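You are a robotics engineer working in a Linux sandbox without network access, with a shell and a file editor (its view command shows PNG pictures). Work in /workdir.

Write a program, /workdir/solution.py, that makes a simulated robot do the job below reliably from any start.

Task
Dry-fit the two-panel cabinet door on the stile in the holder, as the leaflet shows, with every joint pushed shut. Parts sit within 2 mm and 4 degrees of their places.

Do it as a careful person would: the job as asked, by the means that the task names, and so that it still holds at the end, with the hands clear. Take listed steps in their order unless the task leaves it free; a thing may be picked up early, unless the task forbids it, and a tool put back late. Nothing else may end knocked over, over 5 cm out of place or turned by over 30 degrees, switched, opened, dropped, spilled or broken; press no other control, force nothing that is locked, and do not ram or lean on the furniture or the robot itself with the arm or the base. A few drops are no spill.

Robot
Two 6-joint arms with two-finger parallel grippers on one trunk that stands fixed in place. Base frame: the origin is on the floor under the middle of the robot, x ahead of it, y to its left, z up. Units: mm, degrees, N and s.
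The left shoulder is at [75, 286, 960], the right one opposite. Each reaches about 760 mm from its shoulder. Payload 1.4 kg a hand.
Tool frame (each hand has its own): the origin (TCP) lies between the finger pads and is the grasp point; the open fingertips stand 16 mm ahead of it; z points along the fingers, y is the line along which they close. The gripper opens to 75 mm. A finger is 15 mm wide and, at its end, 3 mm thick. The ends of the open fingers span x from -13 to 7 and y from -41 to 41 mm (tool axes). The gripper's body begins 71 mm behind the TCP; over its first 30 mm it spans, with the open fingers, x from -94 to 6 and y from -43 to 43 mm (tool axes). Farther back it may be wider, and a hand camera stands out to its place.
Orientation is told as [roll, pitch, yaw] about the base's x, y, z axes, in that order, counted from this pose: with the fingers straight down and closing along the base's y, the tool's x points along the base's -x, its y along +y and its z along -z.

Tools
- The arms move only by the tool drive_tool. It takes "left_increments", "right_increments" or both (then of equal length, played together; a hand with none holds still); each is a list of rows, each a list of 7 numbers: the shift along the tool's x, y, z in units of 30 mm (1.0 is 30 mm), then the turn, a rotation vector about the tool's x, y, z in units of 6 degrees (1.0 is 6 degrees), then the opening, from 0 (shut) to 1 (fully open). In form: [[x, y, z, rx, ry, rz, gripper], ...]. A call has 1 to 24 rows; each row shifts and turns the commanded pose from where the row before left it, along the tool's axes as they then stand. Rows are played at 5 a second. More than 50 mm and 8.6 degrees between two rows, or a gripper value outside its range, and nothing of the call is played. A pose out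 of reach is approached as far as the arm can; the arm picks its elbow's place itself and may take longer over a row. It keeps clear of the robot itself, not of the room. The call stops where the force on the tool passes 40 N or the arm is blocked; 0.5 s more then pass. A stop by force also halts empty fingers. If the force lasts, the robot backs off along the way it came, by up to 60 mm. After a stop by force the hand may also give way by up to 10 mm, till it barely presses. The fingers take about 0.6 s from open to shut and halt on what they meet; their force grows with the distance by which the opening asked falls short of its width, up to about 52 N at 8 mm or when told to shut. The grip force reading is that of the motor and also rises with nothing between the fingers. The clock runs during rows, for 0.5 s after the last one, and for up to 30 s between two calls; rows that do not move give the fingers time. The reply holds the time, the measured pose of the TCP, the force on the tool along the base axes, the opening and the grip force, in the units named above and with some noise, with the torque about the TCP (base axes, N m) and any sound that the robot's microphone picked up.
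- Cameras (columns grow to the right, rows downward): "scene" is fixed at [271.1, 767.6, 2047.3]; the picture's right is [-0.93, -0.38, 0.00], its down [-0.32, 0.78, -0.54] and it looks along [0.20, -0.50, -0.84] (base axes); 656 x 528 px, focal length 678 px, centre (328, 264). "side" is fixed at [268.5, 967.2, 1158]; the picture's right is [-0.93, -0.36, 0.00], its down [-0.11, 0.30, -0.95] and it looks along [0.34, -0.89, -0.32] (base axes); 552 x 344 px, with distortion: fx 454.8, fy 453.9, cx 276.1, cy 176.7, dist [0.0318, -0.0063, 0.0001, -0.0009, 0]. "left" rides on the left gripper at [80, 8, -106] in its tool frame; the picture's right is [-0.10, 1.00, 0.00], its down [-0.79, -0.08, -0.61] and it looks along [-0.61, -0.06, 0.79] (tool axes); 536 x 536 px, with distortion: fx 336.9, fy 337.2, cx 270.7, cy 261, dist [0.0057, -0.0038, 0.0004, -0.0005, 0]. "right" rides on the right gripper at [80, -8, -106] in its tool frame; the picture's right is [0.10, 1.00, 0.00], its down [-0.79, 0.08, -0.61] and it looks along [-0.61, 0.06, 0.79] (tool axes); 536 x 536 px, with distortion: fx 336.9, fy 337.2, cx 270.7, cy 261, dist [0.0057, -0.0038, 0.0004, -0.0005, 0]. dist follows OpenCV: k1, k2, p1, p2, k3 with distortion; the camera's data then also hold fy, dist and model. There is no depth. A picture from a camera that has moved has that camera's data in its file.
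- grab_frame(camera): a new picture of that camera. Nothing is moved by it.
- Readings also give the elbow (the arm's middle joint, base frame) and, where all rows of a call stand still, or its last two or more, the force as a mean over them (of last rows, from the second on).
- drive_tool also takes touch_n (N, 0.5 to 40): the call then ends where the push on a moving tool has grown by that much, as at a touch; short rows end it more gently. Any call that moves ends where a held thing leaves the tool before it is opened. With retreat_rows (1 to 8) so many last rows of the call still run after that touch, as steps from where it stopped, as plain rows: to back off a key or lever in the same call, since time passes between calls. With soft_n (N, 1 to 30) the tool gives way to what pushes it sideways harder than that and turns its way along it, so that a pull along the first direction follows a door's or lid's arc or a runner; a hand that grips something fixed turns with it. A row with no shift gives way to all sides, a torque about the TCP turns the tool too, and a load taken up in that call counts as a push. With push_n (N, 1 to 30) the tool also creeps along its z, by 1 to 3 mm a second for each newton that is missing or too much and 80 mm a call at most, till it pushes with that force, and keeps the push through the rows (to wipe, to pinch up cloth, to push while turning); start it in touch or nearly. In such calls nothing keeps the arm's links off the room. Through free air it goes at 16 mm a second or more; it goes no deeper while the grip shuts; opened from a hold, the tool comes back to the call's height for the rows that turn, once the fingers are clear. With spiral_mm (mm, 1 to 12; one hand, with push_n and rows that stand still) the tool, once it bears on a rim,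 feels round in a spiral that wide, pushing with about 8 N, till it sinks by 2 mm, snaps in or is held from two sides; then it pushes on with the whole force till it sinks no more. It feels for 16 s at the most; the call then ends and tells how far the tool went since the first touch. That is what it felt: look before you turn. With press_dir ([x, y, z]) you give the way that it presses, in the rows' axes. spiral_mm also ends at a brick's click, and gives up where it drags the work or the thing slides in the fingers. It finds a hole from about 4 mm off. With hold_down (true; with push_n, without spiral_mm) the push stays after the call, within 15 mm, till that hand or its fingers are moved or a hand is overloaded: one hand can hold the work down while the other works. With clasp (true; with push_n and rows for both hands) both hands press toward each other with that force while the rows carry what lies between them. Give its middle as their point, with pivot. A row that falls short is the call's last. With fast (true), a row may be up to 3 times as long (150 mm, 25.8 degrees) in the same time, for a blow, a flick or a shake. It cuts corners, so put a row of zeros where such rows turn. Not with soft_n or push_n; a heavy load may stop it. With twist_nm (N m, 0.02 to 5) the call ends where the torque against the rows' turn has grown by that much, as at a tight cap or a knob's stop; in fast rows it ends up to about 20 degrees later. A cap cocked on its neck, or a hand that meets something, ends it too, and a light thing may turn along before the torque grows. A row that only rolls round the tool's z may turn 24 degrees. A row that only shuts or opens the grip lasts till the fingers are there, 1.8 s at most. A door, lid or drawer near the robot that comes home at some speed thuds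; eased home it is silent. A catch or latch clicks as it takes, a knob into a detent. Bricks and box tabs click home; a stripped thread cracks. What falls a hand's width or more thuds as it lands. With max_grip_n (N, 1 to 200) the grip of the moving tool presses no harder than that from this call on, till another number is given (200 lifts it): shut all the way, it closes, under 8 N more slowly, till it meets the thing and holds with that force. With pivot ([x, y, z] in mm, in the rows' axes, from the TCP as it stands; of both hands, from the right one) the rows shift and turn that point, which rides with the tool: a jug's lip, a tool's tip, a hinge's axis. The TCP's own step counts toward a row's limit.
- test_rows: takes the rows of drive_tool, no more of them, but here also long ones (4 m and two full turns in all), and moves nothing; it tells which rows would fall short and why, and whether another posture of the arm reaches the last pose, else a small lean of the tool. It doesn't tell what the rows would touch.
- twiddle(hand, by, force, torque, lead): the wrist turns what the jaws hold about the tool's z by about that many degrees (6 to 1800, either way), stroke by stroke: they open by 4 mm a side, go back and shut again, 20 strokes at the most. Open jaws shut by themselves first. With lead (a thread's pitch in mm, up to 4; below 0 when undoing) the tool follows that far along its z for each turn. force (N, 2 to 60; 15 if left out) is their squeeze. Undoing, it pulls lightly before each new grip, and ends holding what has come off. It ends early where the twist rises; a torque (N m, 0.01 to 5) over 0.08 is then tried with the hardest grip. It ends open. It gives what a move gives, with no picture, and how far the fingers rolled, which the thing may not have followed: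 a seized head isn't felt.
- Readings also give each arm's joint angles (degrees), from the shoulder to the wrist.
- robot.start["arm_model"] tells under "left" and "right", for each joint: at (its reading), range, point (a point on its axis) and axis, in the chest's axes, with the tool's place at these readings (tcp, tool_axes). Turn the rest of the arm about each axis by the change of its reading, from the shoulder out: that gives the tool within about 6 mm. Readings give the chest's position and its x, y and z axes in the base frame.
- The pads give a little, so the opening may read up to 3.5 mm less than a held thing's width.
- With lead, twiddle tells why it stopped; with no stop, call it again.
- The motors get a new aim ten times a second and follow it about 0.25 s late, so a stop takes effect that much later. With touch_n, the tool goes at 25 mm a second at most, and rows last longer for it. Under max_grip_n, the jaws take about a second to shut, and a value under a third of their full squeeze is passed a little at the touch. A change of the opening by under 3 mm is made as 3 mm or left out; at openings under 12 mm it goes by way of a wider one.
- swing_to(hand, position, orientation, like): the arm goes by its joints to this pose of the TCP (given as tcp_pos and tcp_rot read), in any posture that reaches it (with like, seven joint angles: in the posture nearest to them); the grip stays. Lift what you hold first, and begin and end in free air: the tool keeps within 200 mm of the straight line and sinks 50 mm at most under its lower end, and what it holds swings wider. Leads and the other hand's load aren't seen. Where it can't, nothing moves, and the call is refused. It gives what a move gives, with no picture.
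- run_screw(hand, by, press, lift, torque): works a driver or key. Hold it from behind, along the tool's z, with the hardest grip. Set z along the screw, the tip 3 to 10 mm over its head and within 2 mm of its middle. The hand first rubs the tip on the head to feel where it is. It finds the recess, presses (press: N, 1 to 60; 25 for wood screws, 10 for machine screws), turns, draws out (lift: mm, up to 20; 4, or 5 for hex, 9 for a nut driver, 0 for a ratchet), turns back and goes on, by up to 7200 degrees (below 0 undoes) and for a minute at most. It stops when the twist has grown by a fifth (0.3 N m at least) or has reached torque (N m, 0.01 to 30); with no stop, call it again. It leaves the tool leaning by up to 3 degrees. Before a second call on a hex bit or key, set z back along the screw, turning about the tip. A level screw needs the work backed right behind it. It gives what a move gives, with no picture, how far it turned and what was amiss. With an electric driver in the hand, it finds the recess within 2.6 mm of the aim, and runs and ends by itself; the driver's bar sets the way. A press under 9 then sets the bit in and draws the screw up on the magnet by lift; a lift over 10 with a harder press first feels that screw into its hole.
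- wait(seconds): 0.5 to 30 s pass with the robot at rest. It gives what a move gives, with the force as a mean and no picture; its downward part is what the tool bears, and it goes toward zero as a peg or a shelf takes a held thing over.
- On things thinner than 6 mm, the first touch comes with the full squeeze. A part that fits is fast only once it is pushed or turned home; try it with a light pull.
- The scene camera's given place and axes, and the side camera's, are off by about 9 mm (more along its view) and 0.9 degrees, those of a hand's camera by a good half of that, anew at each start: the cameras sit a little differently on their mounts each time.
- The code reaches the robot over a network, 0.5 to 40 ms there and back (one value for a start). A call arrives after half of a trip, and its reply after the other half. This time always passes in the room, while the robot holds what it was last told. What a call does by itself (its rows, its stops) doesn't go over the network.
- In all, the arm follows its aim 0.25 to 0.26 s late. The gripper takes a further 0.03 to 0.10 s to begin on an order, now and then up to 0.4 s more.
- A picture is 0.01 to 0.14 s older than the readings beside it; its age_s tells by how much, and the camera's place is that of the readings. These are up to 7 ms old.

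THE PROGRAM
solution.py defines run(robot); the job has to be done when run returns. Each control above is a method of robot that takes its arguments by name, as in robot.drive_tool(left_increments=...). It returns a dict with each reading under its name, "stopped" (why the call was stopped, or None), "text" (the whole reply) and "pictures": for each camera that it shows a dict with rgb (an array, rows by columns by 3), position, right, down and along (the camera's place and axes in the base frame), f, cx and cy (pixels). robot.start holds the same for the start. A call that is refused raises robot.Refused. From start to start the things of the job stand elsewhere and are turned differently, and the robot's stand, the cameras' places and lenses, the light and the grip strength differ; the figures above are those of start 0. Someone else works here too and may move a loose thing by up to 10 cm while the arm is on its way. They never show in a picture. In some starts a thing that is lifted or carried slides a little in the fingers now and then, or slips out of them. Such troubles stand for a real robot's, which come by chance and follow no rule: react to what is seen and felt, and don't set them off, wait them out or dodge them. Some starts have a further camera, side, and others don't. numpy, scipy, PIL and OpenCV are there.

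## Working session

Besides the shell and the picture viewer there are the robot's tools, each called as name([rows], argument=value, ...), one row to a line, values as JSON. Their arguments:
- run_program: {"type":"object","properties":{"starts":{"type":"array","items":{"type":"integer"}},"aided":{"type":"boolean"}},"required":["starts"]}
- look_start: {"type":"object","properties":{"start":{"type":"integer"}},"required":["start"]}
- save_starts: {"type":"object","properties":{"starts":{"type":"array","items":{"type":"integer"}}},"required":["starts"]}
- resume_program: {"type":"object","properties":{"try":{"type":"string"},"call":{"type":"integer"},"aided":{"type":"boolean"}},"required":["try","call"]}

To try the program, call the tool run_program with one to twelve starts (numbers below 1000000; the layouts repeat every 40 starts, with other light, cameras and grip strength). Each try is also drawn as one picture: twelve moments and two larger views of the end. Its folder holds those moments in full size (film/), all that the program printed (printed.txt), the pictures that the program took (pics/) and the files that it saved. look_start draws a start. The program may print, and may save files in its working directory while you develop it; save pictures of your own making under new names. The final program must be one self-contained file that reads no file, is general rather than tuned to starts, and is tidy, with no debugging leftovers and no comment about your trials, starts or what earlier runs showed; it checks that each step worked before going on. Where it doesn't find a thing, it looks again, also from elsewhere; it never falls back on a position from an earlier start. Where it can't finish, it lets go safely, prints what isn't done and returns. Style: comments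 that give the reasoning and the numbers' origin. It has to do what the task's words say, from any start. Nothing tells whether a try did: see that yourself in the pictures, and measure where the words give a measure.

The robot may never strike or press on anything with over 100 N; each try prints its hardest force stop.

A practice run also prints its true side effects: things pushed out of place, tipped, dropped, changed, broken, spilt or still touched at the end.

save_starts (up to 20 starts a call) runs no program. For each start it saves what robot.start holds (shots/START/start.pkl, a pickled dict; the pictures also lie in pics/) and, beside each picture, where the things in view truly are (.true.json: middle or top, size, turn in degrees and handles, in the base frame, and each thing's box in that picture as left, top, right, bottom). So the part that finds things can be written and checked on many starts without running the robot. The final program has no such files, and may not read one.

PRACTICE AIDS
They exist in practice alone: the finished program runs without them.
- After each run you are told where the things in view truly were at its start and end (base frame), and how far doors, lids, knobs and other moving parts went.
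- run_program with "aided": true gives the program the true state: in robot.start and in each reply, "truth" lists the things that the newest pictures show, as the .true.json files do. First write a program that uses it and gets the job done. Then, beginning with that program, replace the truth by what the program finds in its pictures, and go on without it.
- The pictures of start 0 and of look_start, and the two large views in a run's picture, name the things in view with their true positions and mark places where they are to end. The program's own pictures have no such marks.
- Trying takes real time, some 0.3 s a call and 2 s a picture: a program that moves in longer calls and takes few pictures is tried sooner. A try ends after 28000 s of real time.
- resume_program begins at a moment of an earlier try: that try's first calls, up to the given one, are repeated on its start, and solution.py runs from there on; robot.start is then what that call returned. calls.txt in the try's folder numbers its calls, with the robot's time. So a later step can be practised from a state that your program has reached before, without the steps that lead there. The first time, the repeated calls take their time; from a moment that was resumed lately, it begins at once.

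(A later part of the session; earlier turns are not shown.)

```bash
cd /workdir; cat src/l_job.py; cat src/j_fitting.py
```

```text
# ---------------------------------------------------------------------------
# The job
# ---------------------------------------------------------------------------

ATTEMPTS = 10                           # at one seat


def take_stock(cell):
    """What was taken for the holder counts as that only once a hand's camera has seen it."""
    if not (cell.left.sightings or cell.right.sightings):
        cell.missing = kit()
        find_holder(cell)
    survey(cell)


def choose(cell, seat):
    """The loose part that is to go into the seat."""
    parts = [body for body in cell.bodies if body.shape is seat.kind.shape and body not in cell.door]
    if not parts:
        raise Setback(f"there is nothing to make the {seat.name} of")
    if seat.kind is STILE_KIND:
        # A stile on or behind the holder must go first: later it could not be got at. One that is
        # out of reach elsewhere waits until the bench is clearer.
        parts = [part for part in parts if abs((inv(cell.holder.T) @ part.T)[0, 3]) < HOLDER.half[0] + 20
                 or np.isfinite(pick_cost(cell, part))] or parts
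        return max(parts, key=lambda part: apply(part.T, STILE.vertices)[:, 0].max()
                   - 3 * body_gap(apply(part.T, STILE_KIND.balls), STILE_KIND.radii, [cell.holder],
                                  bench=False))
    # The hand's camera trails below it, so the parts nearest to the robot are in its way.
    started = [part for part in parts if part.jammed or seat.flip(part) is not None]
    return min(started or parts, key=lambda part: min(pick_cost(cell, part), 9) + part.T[0, 3] / 200)


def fill(cell, seat):
    """Goes on from whatever state the work is in, until the seat holds its part."""
    for count in range(11):
        part = cell.left.held or cell.right.held
        if not part:
            survey(cell)
            part = choose(cell, seat)
            if (flip := seat.flip(part)) is not None:
                return cell.seat(seat, part, flip)
        elif not part.examined:
            check_grip(cell, cell.hand_with(part))
        awkward = 0 if cell.hand_with(part) else pick_cost(cell, part)
        with contextlib.suppress(NoWay):
            if part.shape is PANEL and part.carrier and awkward > 0.3 + 0.2 * count:
                bring_round(cell, part.carrier)
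                continue
            if part.shape is STILE and not part.jammed and count < 6 and awkward > (
                    2.8 if count or cell.setbacks else 3.8):
                rake(cell, part)
                continue
        for _ in range(3):              # the places for a hand-over are drawn at random
            if np.isfinite((plan := Plan(cell, part, seat)).cost):
                break
        else:
            if cell.hand_with(part):
                put_down(cell, cell.hand_with(part))
            raise Setback(f"no grasp gets the {part.name} into its seat")
        say('plan %.1f' % plan.cost, plan.arm.name, log6(plan.grasp.T), plan.approach and vars(plan.approach), plan.way and (-plan.way.lean * plan.way.toward[0], plan.way.hold))
        if not cell.hand_with(part):
            take(cell, plan, part)
        elif plan.way:
            return fit_part(cell, plan, part)
        else:
            hand_over(cell, plan, part)
    raise Setback(f"the {part.name} keeps changing hands")


def regain(cell):
    """After a setback: notes what has slipped out, and gets the hands clear of what they are at."""
    for arm in cell.arms:
        arm.failures += 1
        arm.mishaps.append(arm.q)
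        if arm.slipped():
            cell.lose(arm.held)
            arm.held = None
        elif arm.held:
            arm.held.examined = False
    for arm in sorted(cell.arms, key=lambda arm: bool(arm.held)):
        with contextlib.suppress(Setback):
            arm.relax()
            if cell.gaps(arm, arm.q) < 8 and (arm.held or arm.width > 2):
                arm.jaws(0 if arm.held else max(arm.opening, arm.width + 12))
            for _ in range(4):
                if cell.gaps(arm, arm.q) < 8:
                    arm.move(shift(z=25) @ arm.tool() if arm.held else arm.tool() @ shift(z=-25))
    for arm in cell.arms:
        with contextlib.suppress(Setback):
            if not arm.held:
                cell.park(arm)


def persist(cell, step, attempts=ATTEMPTS):
    """Tries a step again and again, each time from the state that its last setback has left."""
    for arm in cell.arms:
        arm.mishaps.clear()
    for cell.setbacks in range(attempts):
        try:
            return step()
        except Setback as setback:
            print(f"setback: {setback}")
            say('SETBACK', setback)
            regain(cell)
            if cell.setbacks == attempts - 1:
                raise


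def complete(cell, seat):
    say('=====', seat.name)
    if seat in cell.open_seats():
        fill(cell, seat)
    # What stays just a little proud is pushed home by the parts above.
    gap = drive_home(cell, seat)
    if gap > 4 and not seat.joints:
        give_up_on(cell, seat, seat.part)
    print(f"{seat.name}: in, to {max(gap, 0):.1f} mm")


def finish(cell):
    """If the upper stile is at its height over the lower one, all joints between them are shut."""
    top = cell.seats[-1]
    complete(cell, top)
    if inspect(cell, top).max() > 1.5 * SHUT:
        raise Setback("the joints do not shut")


def run(robot):
    cell = Cell(robot)
    try:
        for arm in cell.arms:
            arm.anchor()
        persist(cell, functools.partial(take_stock, cell), 4)
        for seat in cell.seats:
            persist(cell, functools.partial(complete, cell, seat))
        persist(cell, functools.partial(finish, cell))
        print("The door is together.")
    except Setback:
        print("not done:", ", ".join(seat.name for seat in cell.open_seats()) or "the last joints")
    for arm in cell.arms:
        with contextlib.suppress(Setback):
            if arm.held:
                persist(cell, functools.partial(put_down, cell, arm), 3)
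    try:
        persist(cell, functools.partial(put_back, cell), 4)
    except Setback:
        print("not done: the panels' stand is not back in its place")
    for arm in cell.arms:
        with contextlib.suppress(Setback):
            cell.park(arm)


# ---------------------------------------------------------------------------
# Putting a part into its seat, and pushing it home
# ---------------------------------------------------------------------------

SHUT = 0.9                              # a joint with a smaller gap (mm) is taken as shut
NEARLY = 1.4                            # the last pushes on the upper stile shut such a gap below
FORCES = (18, 27, 35, 41)               # push fits take up to about 25 N; the robot stops at 40
FLANK = np.array([5.4, 0, 2])           # on the straight side of the shut fingers
# What the pictures cannot resolve is searched for, a little way along and across the door.
SEARCH = ((0, 0), (0, 0), (0, 0), (0, 1.5), (0, -1.5), (1.5, 0), (-1.5, 0))
FEELING = (0, 2.2, -2.2, 4.4, -4.4)     # a groove catches a panel's edge from 1.9 mm off
DAB = 7.5                               # how far a panel is set in: its bevel takes 4 mm
LEDGE = 8.6                             # the stile's groove is so deep; a panel may catch on its ends


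class NoGroove(Setback):
    """A panel's corner has not found its groove."""


def look_at_joint(cell, freedom, least=0.42):
    """Both hand cameras look, so that neither has to judge a distance along its line of sight."""
    standing = cell.door and cell.door[0] not in freedom.members
    return cell.locate(cell.arms, [freedom] + (cell.rocking() if standing else []), 16, least)


def lower_edge(arm, way):
    """The two ends of the held part's lower edge, in the tool's frame."""
    half, up = way.seat.kind.shape.half, np.sign(way.seat.T[2, 2])
    return apply(inv(way.flip @ arm.grasp), [(s * half[0], 0, -half[2] * up) for s in (-1, 1)])


def check_groove(cell, arm, watch):
    """If the groove was out of sight on the bench, and is here too, the other hand goes round."""
    part = arm.held
    contrast = groove_contrast(cell, look_at_joint(cell, cell.in_jaws(arm)), part)
    if abs(contrast) < PLAIN_TO_SEE and not part.groove_seen:
        with contextlib.suppress(Setback):
            cell.watch(arm.other, apply(part.T, part.shape.vertices),
                       across=2 * np.array([groove_axes(part)[0], Y]) @ part.T[:3, :3].T)
            contrast = groove_contrast(cell, look_at_joint(cell, cell.in_jaws(arm)), part)
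        say('went round', contrast)
        watch()
    if contrast < -PLAIN_TO_SEE:
        arm.grasp = TWIST @ arm.grasp
        arm.carry()
        raise Setback(f"the {part.name} has its groove on the other side")


def line_up(cell, arm, way, offset):
    """Brings the part's lower edge to just above where it goes in."""
    seat = way.seat
    beyond = seat.kind.shape.half[1] * 0.65 if seat.wedge else 0
    for height in (7, 4, 4, 4, 4):
        look_at_joint(cell, cell.in_jaws(arm))
        goal = shift(*offset) @ way.tool(arm.grasp, seat.entry + height, way.tilt, beyond)
        ends = lower_edge(arm, way)
        off = apply(arm.tool(), ends) - apply(goal, ends)
        say('line', height, off.ravel())
        if height == 4 and norm(off[:, :2]).max() < 1.0 and np.abs(off[:, 2]).max() < 3:
            return
        arm.settle(goal, 0.8, points=ends)


def entered(cell, arm, seat, depth, within=8):
    """Looks whether the held part is so deep in its seat at both ends; beside it, it is 13 mm off."""
    look_at_joint(cell, cell.in_jaws(arm))
    misses = seat.misses(arm.held.T)
    say('entered', misses.ravel(), arm.force, np.array([cell.lean(r) for r in seat.rails]))
    return misses[:, 2].max() < seat.entry - depth and np.abs(misses[:, :2]).max() < within


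def swinging(heights, amplitude):
    """Steps down through the heights, to and fro along the door, and ends in the middle."""
    return shift(0, amplitude * (-1) ** np.arange(len(heights)) * (heights > heights[-1]), heights)


def plug_in(cell, arm, way, offset):
    """Lowers a part onto its tapered tenons; tells whether it went past their tips."""
    seat, part = way.seat, arm.held
    goal = shift(*offset) @ way.tool(arm.grasp, seat.entry - 3, 0)
    arm.move(goal, speed=3)
    say('down', seat.misses(part.T).ravel(), arm.force)
    if seat.misses(part.T)[:, 2].max() > seat.entry - 3.5:
        if len(seat.joints) > 1:        # pressed harder it would only tilt, so it is rubbed on
            path = (shift(np.sin(2 * np.arange(9)))
                    @ swinging(np.linspace(2, 0, 9), np.linspace(2, 5.5, 9)))
            arm.through(list(arm.solve(path @ goal)[0]), 4, force=-1.5 * Z)
            say('rubbed', seat.misses(part.T).ravel(), arm.force)
        else:
            arm.shove(4, 6, sway=sway(seat))
    return entered(cell, arm, seat, 2)


def feel_for_groove(arm, corner, dabs, free):
    """Dabs a corner of the held panel down at one place after the other, until it sinks in."""
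    for above, below in dabs:
        arm.settle(above, 0.9, 3, [corner], free)
        say('above', (apply(arm.tool(), corner) - apply(above, corner)))
        for force in (0, 1.2):          # on its bevel it needs a little push
            arm.move(below, speed=3, force=-force * Z, point=corner)
            sunk = DAB + (apply(below, corner) - apply(arm.tool(), corner))[2]
            say('dab', force, (apply(arm.tool(), corner) - apply(below, corner)), arm.force)
            if not 1.2 < sunk < 4.5:
                break
        if sunk > 3:
            return below
        arm.move(above, speed=4)
    raise NoGroove


def corners_in(cell, arm, way, offset):
    """Sets a panel's corners into their grooves one after the other, as each rail sways by itself."""
    ends, level = lower_edge(arm, way), shift(*offset) @ way.tool(arm.grasp, way.seat.entry, way.lean)
    choices = []
    for (first, second), cant in itertools.product((ends, ends[::-1]), (7, 4.5, 0)):
        low = apply(level, first)
        along = unit(apply(level, second) - low)
        canted = tipped(level, np.cross(along, Z), cant, low)
        cost = strain(arm, shift(z=[[4], [-DAB]]) @ canted, arm.width, cell.obstacles(arm.held))[0]
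        choices.append((min(cost, 2) - cant / 7, first, second, low, along, canted))
    _, first, second, low, along, canted = min(choices, key=lambda choice: choice[0])
    say('cant', np.array([c[0] for c in choices]))
    # Each corner comes down a little inward, clear of the floor of its groove, and along the
    # panel's lean, so that its face clears the groove's near wall.
    slope = min(way.lean / 24, 0.9) * np.array([0.5, 1.5])
    sunk = feel_for_groove(arm, first, [
        shift(*1.8 * along) @ shift(across + slope, 0, [4, -DAB]) @ canted for across in FEELING], True)
    motion = shift(*-2.8 * along) @ sunk @ inv(canted)
    feel_for_groove(arm, second, [
        tipped(motion @ np.array([canted, level]), np.cross(along, X),
               (across + slope - slope[1])[:, None] / 121 / DEG, apply(motion, low))
        for across in FEELING], False)


def sink_in(cell, arm, way):
    """Sets a panel deeper into its grooves' mouth, so that it cannot jump out when it is let go.

    It binds the sooner, the more it leans against the rails. So these are drawn along toward the
    robot, and it is righted as far as the arm reaches.
    """
    seat, drawn = way.seat, min(way.lean, 4.5)
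    for lean in np.linspace(drawn, way.lean, 10):
        depth = min(4.5 + 0.9 / np.tan(max(lean - drawn, 1) * DEG), 14)     # bevel, and 0.9 mm of play
        goal = shift(-120 * drawn * DEG, 0, 14 - depth) @ way.tool(arm.grasp, seat.entry - 14, lean)
        if arm.solve(goal)[1] > 5:
            break
    arm.move(goal, speed=2, force=-0.7 * Z)
    for rail in seat.rails:
        cell.set_lean(rail, drawn)
    if inside := entered(cell, arm, seat, 4 - way.lean / 15, 7):
        way.hold = seat.misses(arm.held.T)[:, 2].max()
    say('sunk in', lean, depth, way.hold, log6(inv(goal) @ arm.tool()))
    return inside


def slide_in(cell, arm, way, offset):
    """Lowers a panel past its bevel into both grooves, and then on as far as the hand can go."""
    seat = way.seat
    try:
        corners_in(cell, arm, way, offset)
    except (NoGroove, NoWay):
        return False
    if not entered(cell, arm, seat, 4 - way.lean / 15, 5):
        return False
    if way.hold > seat.entry - 14:
        return sink_in(cell, arm, way)
    for heights in np.split(np.linspace(seat.entry - 14, way.hold, 10), [2, 4]):
        arm.through([arm.solve(way.tool(arm.grasp, height, 0))[0] for height in heights], 8)
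        say('slid', seat.misses(arm.held.T).ravel(), arm.force)
        height = seat.misses(arm.held.T)[:, 2].max()
        if height > heights[-1] + 8:    # the hand cants it; let go, it goes on by itself
            way.hold = min(height, seat.entry - 7.5)
            arm.move(way.tool(arm.grasp, way.hold, 0), speed=3)
< truncated lines 329-433 >
...log6(inv(seat.T @ way.flip) @ part.T))


def in_seat(seat, part, mm):
    """A part in its seat can slide up and down, rock a little, and has some play."""
    half = seat.kind.shape.half
    foot = part.T @ shift(z=(10 - half[2]) * np.sign(part.T[2, 2]))
    rock = min(1.5, mm / half[0] / DEG)
    return Freedom([part], foot, [0.5, 0.3, mm, 1.0, rock, min(1.0, 0.3 / half[0] / DEG)])


def viewpoints(cell, part):
    """Moves one hand's camera after the other, for as long as a part is not seen well enough.

    A panel has to be seen face on: from aside, the edges of its bevel run together.
    """
    sheet = part.shape is PANEL
    if not sheet:
        yield None
    for arm in sorted(cell.arms, key=lambda arm: -arm.side * part.T[1, 3]):
        with contextlib.suppress(Setback):
            cell.watch(arm, apply(part.T, part.shape.vertices) + 3 * Z, across=[2 * Y, Z] * sheet,
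                       fresh=[] if sheet else [arm.q])
            yield arm


def follow_down(cell, way, part):
    """Finds a loose-fitting part that was let go: it may have slid home, part way, or not at all."""
    seat, perched = way.seat, part.T
    for _ in viewpoints(cell, part):
        part.T, results = seat.T @ way.flip, []         # there it would hide the most of the door
        views = [cell.view(arm) for arm in cell.arms]
        cell.look(cell.arms, cell.rocking() if cell.door else (), 24, views, widths=(1, 2, 4))
        for height in (None, *np.arange(0, seat.misses(perched)[:, 2].max() + 4, 8)):
            part.T = perched if height is None else seat.T @ shift(z=height) @ way.flip
            fit = Fit(views, [part], cell.bodies, [in_space(part, 3, 4) if height is None
                                                   else in_seat(seat, part, 3)], 12)
            results.append((fit.evidence([part]) * (0.9 if height is None else 1), part.T))
        evidence, part.T = max(results, key=lambda result: result[0])
        say('followed', np.array([e for e, _ in results]), seat.misses(part.T).ravel())
        if evidence > 0:
            return
        part.T = perched
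    cell.lose(part)
    raise Setback(f"the {part.name} is gone from its seat")


def give_up_on(cell, seat, part):
    """A part that sticks, or is perched on its seat, has to come out again."""
    cell.door[:] = [other for other in cell.door if other is not part]
    part.jammed = max(seat.entry + 12 - seat.misses(part.T)[:, 2].min(), 12)
    raise Setback(f"the {seat.name} has not gone into its seat")


def fit_part(cell, plan, part):
    arm, way, seat = plan.arm, plan.way, plan.way.seat
    half = seat.kind.shape.half
    mouth = seat.T[:3, 3] + Z * (seat.entry - half[2])
    poses = [way.tool(arm.grasp, seat.entry + 16, way.tilt), way.tool(arm.grasp, way.hold, way.lean)]
    points = mouth + corners((-half[0], 0, 3), (half[0], 0, 25)) @ cell.holder.T[:3, :3].T
    watch = cell.attend(arm, poses, points, part.shape is PANEL)
    if part.kind.lopsided:
        check_groove(cell, arm, watch)
    insert = plug_in if seat.joints else wedge_in if seat.wedge else slide_in
    for count, (along, across) in enumerate(SEARCH):
        # The holding hand's camera may show nothing but the part; then the other has to give two views.
        if count in (2, 5) and part.shape is not PANEL:
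            say('new view')
            watch(across=[2 * (arm.other.tool() @ arm.other.mount)[:3, 2]], fresh=[arm.other.q])
        offset = cell.holder.T[:3, :3] @ (along, across, 0)
        line_up(cell, arm, way, offset)
        above = arm.tool()
        if insert(cell, arm, way, offset):
            break
        arm.move(shift(z=above[2, 3] - arm.tool()[2, 3] + 3) @ arm.tool())
    else:
        raise Setback(f"the {part.name} does not go in")
    if not way.lean:
        with contextlib.suppress(Setback):
            push_home(cell, arm, way)
    release(cell, arm, way)
    part.examined = True
    if not seat.joints:
        follow_down(cell, way, part)
        if seat.flip(part) is None:
            give_up_on(cell, seat, part)
    cell.seat(seat, part, way.flip)


def lowest_tip(R):
    """The point of the shut fingertips that bears when the hand is so turned.

    It is set a little short, as the tips' end holds better on a narrow top than their flank.
    """
    tip = corners((-4.5, -2.5, 16), (3.5, 2.5, 16))
    low = np.exp(-(R @ tip.T)[..., 2, :] / 0.5)
    return (low / low.sum(-1, keepdims=True)) @ tip


def press_pose(cell, arm, seat, point, force):
    """The cheapest way to set the shut fingers on a point, and the tool's point that bears."""
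    part = seat.part
    heading, pitch, roll = grid(range(-90, 91, 15), [*range(0, 76, 6), 90], range(-90, 91, 30))
    level = pitch == 90
    R = rz(heading) @ ry(-pitch) @ DOWN @ rz((roll - heading) * ~level)
    bearing = np.where(level[:, None], FLANK, lowest_tip(R))
    T = pose(R, point - (R @ bearing[..., None])[..., 0])
    q, leeway = arm.solve(np.array([shift(z=14) @ T, shift(z=-8) @ T]))
    # Closing across the door, the tips would be narrow enough to sink into a mortise.
    i = np.flatnonzero((leeway.min(0) > 8) & (np.abs(R[:, 0, 1]) < 0.75))
    gap = body_gap(arm.balls(q[1, i], 0), ARM_RADII, cell.obstacles(*cell.door))
    door = body_gap(arm.balls(q[0, i], 0), ARM_RADII, cell.door) - 10
    give = arm.give(q[1, i])
    # On a swaying, narrow edge only the level flank stays put, but it makes the arm very soft.
    skids = bool(seat.rails) * (part.shape.half[1] < 6 or force < 5) * 3 * np.abs(R[i, 0, 2])
    cost = np.full(len(T), np.inf)
    cost[i] = (np.where(level[i], 1.2, pitch[i] / 40 + skids) + np.abs(roll[i]) / 300 + give / 10
               + np.maximum(force - LONGEST_LEAD / give, 0) / 8
               + cramp(np.minimum(gap, 2 * door), leeway.min(0)[i]))
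    best = cost.argmin()
    return cost[best], T[best], bearing[best]


def lowered(seat, part, x, by):
    """Where the part is if it has gone down at x; a long one then turns about its other end."""
    if len(seat.joints) < 2 or not x:
        return shift(z=-by) @ part.T
    return part.T @ about(-x * X, ry(by / (2 * x) / DEG * np.sign(part.T[2, 2])))


def press(cell, seat, x, forces):
    """Presses on a part's top at x along it, harder and harder, until that joint has gone down.

    A door that leans is first drawn upright, by the friction of a light touch.
    """
    part = seat.part

    def spot(T=None):
        return apply(upward(part.T if T is None else T), (x, 0, part.shape.half[2]))

    def gap():
        return np.interp(x, part.shape.half[0] * np.array([-1, 1]), seat.misses(part.T)[:, 2])

    def look(mm):
        look_at_joint(cell, in_seat(seat, part, mm))
        part.T = seat.snap(part.T)

    def right_door():
        astray = (spot() - spot(seat.upright))[0]
        if seat.rails and abs(astray) > (4 if max(forces) > 1 else 1.5):
            arm.move(shift(-astray) @ arm.tool(), speed=3, force=-2 * Z, point=bearing)
            say('righted', astray)

    options = [(*press_pose(cell, arm, seat, spot(), np.median(forces)), arm) for arm in cell.arms]
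    cost, T, bearing, arm = min(options, key=lambda option: option[0])
    if np.isinf(cost):
        raise NoWay("no hand reaches where the part has to be pressed")
    start, stroke = gap(), 7 if seat.joints else 30
    cell.shut(arm)
    cell.attend(arm, [shift(z=14) @ T, T], spot() + corners((0, -25, 2), (0, 25, 20)))
    for height in (6, 3):
        look(1.5)
        T[:3, 3] = spot() - T[:3, :3] @ bearing
        arm.settle(shift(z=height) @ T, points=[bearing])
    arm.move(shift(z=-2) @ T, speed=3)
    for force in forces:
        right_door()
        before = apply(arm.tool(), bearing)[2]
        arm.shove(np.clip(gap(), 0, stroke), force, bearing, coaxing(seat, part), sway(seat))
        sunk = max(before - apply(arm.tool(), bearing)[2], 0)
        part.T = lowered(seat, part, x, np.clip(gap(), 0, sunk))
        look(1.5 + sunk / 2)
        astray = apply(arm.tool(), bearing) - spot()
        say('press', arm.name, x, force, 'give %.1f pitch %.0f sunk %.1f' % (arm.give(arm.q), angle_between(T[:3, 2], -Z), sunk), seat.misses(part.T).ravel(), astray, np.array([cell.lean(r) for r in seat.rails]))
        if gap() < max(SHUT, start - 7 if len(seat.joints) > 1 else 0) or norm(astray[:2]) > 7:
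            break
    right_door()
    arm.retreat(shift(z=20) @ arm.tool())


def joggle(cell, seat):
    """Frees the upper stile where it has caught on a panel's corner or on a tenon's tip.

    Pressing would only wedge it. It is pinched lightly, lifted, and let down swinging along the door.
    """
    part = seat.part
    options = [(*pick_options(cell, arm, part, 8), arm) for arm in cell.arms]
    costs, approaches, arm = min(options, key=lambda option: option[0].min())
    if np.isinf(costs.min()):
        raise NoWay(f"no hand can pinch the {seat.name}")
    grasp, approach = part.kind.grasps[costs.argmin()], approaches[costs.argmin()]
    say('joggle', arm.name, '%.1f' % costs.min(), log6(grasp.T), vars(approach))

    def goal():
        return approach.pose(arm, part.T, grasp)

    arm.jaws(approach.opening(grasp.width))
    cell.attend(arm, [goal() @ shift(z=-grasp.approach), goal()],
                apply(upward(part.T), corners((-50, -20, 2), (50, 20, 20)) + part.shape.half * Z), True)
    close_in(cell, arm, goal, grasp.approach, lambda mm: [in_seat(seat, part, 2), *cell.rocking()])
    # The arm's give and friction swallow most of a swing.
    path = (swinging(14 * np.linspace(1, 0, 16) ** 2, np.linspace(2.5, 7.5, 16))
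            @ seat.T @ inv(part.T) @ arm.tool())
    arm.jaws(0, PINCHING)
    say('pinched', arm.width)
    arm.move(path[0], speed=3, force=part.kind.weight * Z)
    say('raised', log6(inv(path[0]) @ arm.tool()), true(cell, part.name))
    arm.through(list(arm.solve(path[1:])[0]), 3, force=part.kind.weight * Z / 2)
    say('let down', log6(inv(path[-1]) @ arm.tool()), true(cell, part.name))
    part.T = seat.T @ shift(z=3 * seat.T[2, 2])
    arm.relax()
    arm.jaws(approach.opening(grasp.width))
    arm.retreat(goal() @ shift(z=-grasp.approach))


def stroke_free(cell, seat, force):
    """Frees a panel that has caught on its groove's end: the fingertips drag its foot off that.

    They hold better on its face than the grooves do. Under them the door gives way by 4 mm.
    """
    ends = seat.misses(seat.part.T)[:, 2]
    downhill = upward(seat.T)[:3, 0] * np.sign(ends[0] - ends[1])
    away = np.cross(Z, downhill) * -np.sign(downhill[1])
    heading, dip, roll = grid(range(-45, 46, 15), (15, 25, 35), range(-180, 180, 45))
    R = rz(heading) @ ry(dip - 90) @ DOWN @ rz(roll)
    T = pose(R, seat.T[:3, 3] - 35 * Z - 15 * downhill - 3 * away - R @ (16 * Z))
    poses = np.array([T @ shift(z=-40), shift(*-12 * away) @ T, shift(*30 * downhill - 12 * away) @ T])
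    costs = np.array([strain(arm, poses, 0, cell.obstacles()) for arm in cell.arms])
    costs += np.abs(heading) / 60
    if np.isinf(costs.min()):
        raise NoWay(f"no hand reaches the {seat.name}")
    index, best = np.unravel_index(costs.argmin(), costs.shape)
    arm, T = cell.arms[index], T[best]
    say('stroke free', arm.name, force, heading[best], dip[best], roll[best], costs.min())
    cell.park(arm.other)
    cell.shut(arm)
    cell.travel(arm, T @ shift(z=-40))
    cell.look([arm], cell.rocking())
    arm.move(T, speed=6)
    arm.move(shift(*4 * away) @ T, speed=3, force=force * away, point=TIPS)
    say('leaning', (arm.tool() - T)[:3, 3], arm.force, true(cell, 'panel'))
    arm.move(shift(*4 * away + 15 * downhill) @ T, speed=4, force=force * (away + 0.7 * downhill),
             point=TIPS)
    say('stroked', (arm.tool() - T)[:3, 3], arm.force, true(cell, 'panel'))
    arm.relax()
    arm.retreat(arm.tool() @ shift(z=-40))


def likeliest_rest(cell, seat, arm):
    """Tries each way in which a panel can rest, lest one edge of its bevel be taken for the other."""
    part, view, results = seat.part, cell.view(arm), []
    ends = np.array(grid(*[(0, LEDGE / 2, LEDGE)] * 2)).T
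    for a, b in [seat.misses(part.T)[:, 2], *ends[[0, 2, 4, 5, 6, 7]]]:
        freedoms = [*cell.rocking(), Freedom([view], view.T, arm.camera_doubt())]
        part.T = seat.T @ shift(z=(a + b) / 2) @ about(-PANEL.half * Z, ry((a - b) / 121 / DEG))
        fit = Fit([view], cell.fixed, cell.bodies, [in_seat(seat, part, 1), *freedoms], 14)
        evidence = fit.evidence(None)
        fit.place(0 * fit.x)
        results.append((evidence, part.T))
    say('rests', np.array([e for e, _ in results]))
    return max(results, key=lambda result: result[0])[1]


def inspect(cell, seat):
    """Measures how far a part stands proud of its seat."""
    part, seen = seat.part, False
    for arm in viewpoints(cell, part):
        with contextlib.suppress(Setback):
            if part.shape is PANEL:
                part.T = likeliest_rest(cell, seat, arm)
            look_at_joint(cell, in_seat(seat, part, 1.2 if part.shape is PANEL else 2.5),
                          0.65 if part.shape is STILE else 0.5)
            say('seated', seat.name, seat.misses(part.T).ravel(), np.array([cell.lean(r) for r in seat.rails]), true(cell, 'panel') * (part.shape is PANEL))
            if seat.flip(part) is not None:
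                gaps, part.T = seat.gaps(part.T), seat.snap(part.T)
                return gaps
            seen = True
    if seen:
        give_up_on(cell, seat, part)
    cell.lose(part)
    raise Setback(f"the {part.name} is not in its seat")


def drive_home(cell, seat):
    """Presses on a part until all its joints are shut, and leaves the door upright.

    Tells the widest gap that is left. A panel has 3 mm of room under the upper stile. That stile
    stands 150 mm above where the door leans from, so it may lean by about a degree only.
    """
    last, sheet = seat is cell.seats[-1], seat.kind is PANEL_KIND
    allowed = 2.5 if sheet else SHUT if last else NEARLY
    for count in range(12 if last else 8 if sheet else 3 if seat.wedge else 6):
        gaps = inspect(cell, seat)
        # Loose fits may catch on a groove's end, or on a tenon's tip 19.5 mm up.
        if sheet and 4 < gaps.max() < LEDGE + 6 and count % 3 < 2:
            stroke_free(cell, seat, 2 + count / 2)
        elif last and 4 < gaps.max() < 24 and count % 5 < 4:
            joggle(cell, seat)
        elif gaps.max() > allowed and not seat.joints:
            press(cell, seat, 0, (3, 5, 8))
        elif gaps.max() > allowed:
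            # Pressed at an end, a stile may just see-saw about a tight joint in its middle.
            joint = 1 if last and gaps[1] > 2 and (count % 2 == 0 or gaps.max() > 4) else gaps.argmax()
            press(cell, seat, seat.joints[joint], FORCES)
        elif seat.rails and abs(np.mean([*map(cell.lean, seat.rails)])) > (1.0 if last else ASKEW):
            press(cell, seat, 0, [1])
        else:
            return gaps.max()
    return inspect(cell, seat).max()
```

View /workdir/runs/055_start2034/film.png

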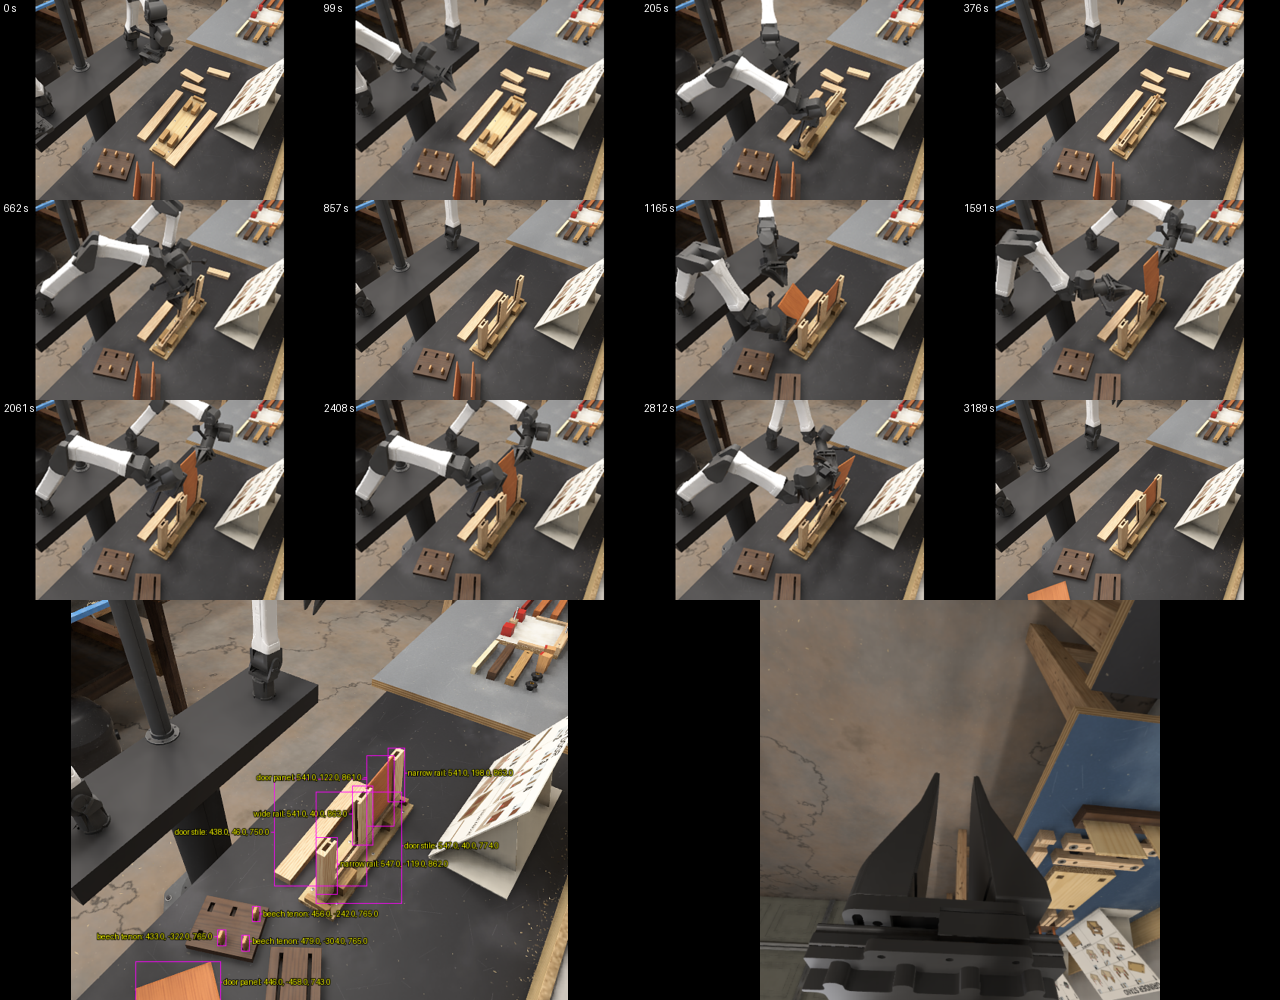

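```bash
cd /workdir; sed -n 172,285p src/j_fitting.py
```

```text
        height = seat.misses(arm.held.T)[:, 2].max()
        if height > heights[-1] + 8:    # the hand cants it; let go, it goes on by itself
            way.hold = min(height, seat.entry - 7.5)
            arm.move(way.tool(arm.grasp, way.hold, 0), speed=3)
            return entered(cell, arm, seat, 4, 5)
    return True


def stand_up(cell, arm, way):
    """Rights a part that leans in the mouth of its seat, so that it slides home.

    For that the jaws open to a loose fork: it need not be in line with the part, so it gets farther.
    """
    part, upright = arm.held, shift(z=way.hold) @ way.tool(arm.grasp, 0, -1)
    angles, near_tip = np.arange(0, 41, 5), apply(upright, 16 * Z) - X * arm.gripped / 2
    bite = part.kind.way_out(arm.grasp) - 10
    forks = 5 + arm.gripped * np.cos(angles * DEG) + bite * np.sin(angles * DEG)
    goals = (tipped(upright, unit(np.cross(upright[:3, 2], X)), angles[:, None], near_tip)
             @ shift(y=(forks - arm.gripped) / 2 * np.sign(upright[0, 1])))
    best = np.argmax(np.minimum(arm.solve(goals)[1], 10))
    arm.relax()
    arm.held, part.T = None, shift(z=way.hold) @ way.seat.upright @ way.flip
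    arm.jaws(forks[best])
    arm.move(goals[best], speed=3)
    for rail in way.seat.rails:
        cell.set_lean(rail, 0)
    say('stood up', angles[best], forks[best], log6(inv(goals[best]) @ arm.tool()), arm.solve(goals[best])[1])


def release(cell, arm, way):
    """A panel drops out of the way by itself; from other parts the hand draws back.

    The arm first stops bearing the weight, or a finger under the part would lever it up again.
    """
    part = arm.held
    if part.shape is PANEL and way.hold > way.seat.entry - 20:
        stand_up(cell, arm, way)
    else:
        arm.held = None
        arm.relax()
    if part.shape is PANEL:
        arm.jaws(50)
    else:
        draw_back(arm, part)


def wedge_in(cell, arm, way, offset):
    """Sets the tilted stile's foot into the holder, draws it against the blocks and rights it.

    The arm is too soft to press by overshooting, so it is told the forces: down, and to the side.
    """
    seat, ends = way.seat, lower_edge(arm, way)

    def go(stages, down, aside):
        poses = [way.tool(arm.grasp, seat.entry - depth, tilt, beyond) for depth, tilt, beyond in stages]
        path, _ = arm.solve(shift(*offset) @ np.array(poses))
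        arm.through(list(path), 8, force=aside * way.toward - down * Z, point=ends.mean(0))
        say('wedge', np.array(stages[-1]), seat.misses(arm.held.T).ravel(), arm.force, arm.width)

    go([(2, way.tilt, 0.65 * seat.kind.shape.half[1])], 1, 0)
    go([(3, way.tilt, 0)], 2, 3)
    go([(4, tilt, 0) for tilt in np.linspace(way.tilt, way.lean, 4)], 1, 1.5)
    depth = min(seat.entry - way.hold, 10)
    go([(7, way.lean, 0), (depth, way.lean, 0)], *(1.5, 1) if way.lean else (0, 0))
    if not entered(cell, arm, seat, 3, 5):
        return False
    # The end blocks are lower than those at the sides, and leave a millimetre of play.
    offset = offset * Y
    arm.settle(shift(*offset) @ way.tool(arm.grasp, seat.entry - depth, way.lean), 0.7, points=ends,
               free=False)
    if way.lean:                        # let go with both lower edges in, it rights itself
        return True
    go([(15, 0, 0), (21, 0, 0)], 0, 0)
    if not entered(cell, arm, seat, 16, 5):
        return False
    go([(seat.entry, 0, 0)], 0, 0)
    return True


def sway(seat):
    """How much a push may swing across the door: a fraction of a newton tips the rails."""
    return 0.25 if seat.rails else 1.0


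def coaxing(seat, part):
    """The sideways force that frees a loose fit: toward its lower end, and against its tilt."""
    ends, up = seat.misses(part.T)[:, 2], part.T[:3, 2] * np.sign(part.T[2, 2])
    force = seat.T[:3, 0] * np.clip((ends[0] - ends[1]) / 2, -4, 4) - X * np.clip(40 * up[0], -3, 3)
    return 0 * Z if seat.joints or seat.rails else force


def push_home(cell, arm, way):
    """Pushes a gripped part down to where it is to be let go, unless it slides in the jaws."""
    seat, part, grasp = way.seat, arm.held, arm.grasp
    for count, force in enumerate(seat.pushes):
        gap = seat.misses(part.T)[:, 2].max() - way.hold
        if gap < SHUT + count / 2 or norm(log6(inv(grasp) @ arm.grasp)[:3]) > 3.5:
            break
        arm.shove(min(gap, 14), force, aside=coaxing(seat, part), sway=sway(seat))
        say('push', force, seat.misses(part.T).ravel(), arm.force, 'give %.1f' % arm.give(arm.q))
        look_at_joint(cell, cell.in_jaws(arm, 3))
        say('   seen', seat.misses(part.T).ravel(), log6(inv(grasp) @ arm.grasp), np.array([cell.lean(r) for r in seat.rails]))
    # A rail can swivel on its tenon; it is left square, for the panels' sake. Others are left upright.
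    if seat.rails and abs(cell.lean(seat.rails[0])) > 1.5:
        arm.move(seat.upright @ inv(seat.T) @ arm.tool(), speed=3)
    askew = log6(inv(seat.T @ way.flip) @ part.T)[5] * part.T[2, 2]
    if abs(askew) > 1.2 and part.name == "rail":
        arm.move(about(part.T[:3, 3], rz(-askew)) @ arm.tool(), speed=3)
        say('square', askew, log6(inv(seat.T @ way.flip) @ part.T))


def in_seat(seat, part, mm):
    """A part in its seat can slide up and down, rock a little, and has some play."""
    half = seat.kind.shape.half
```

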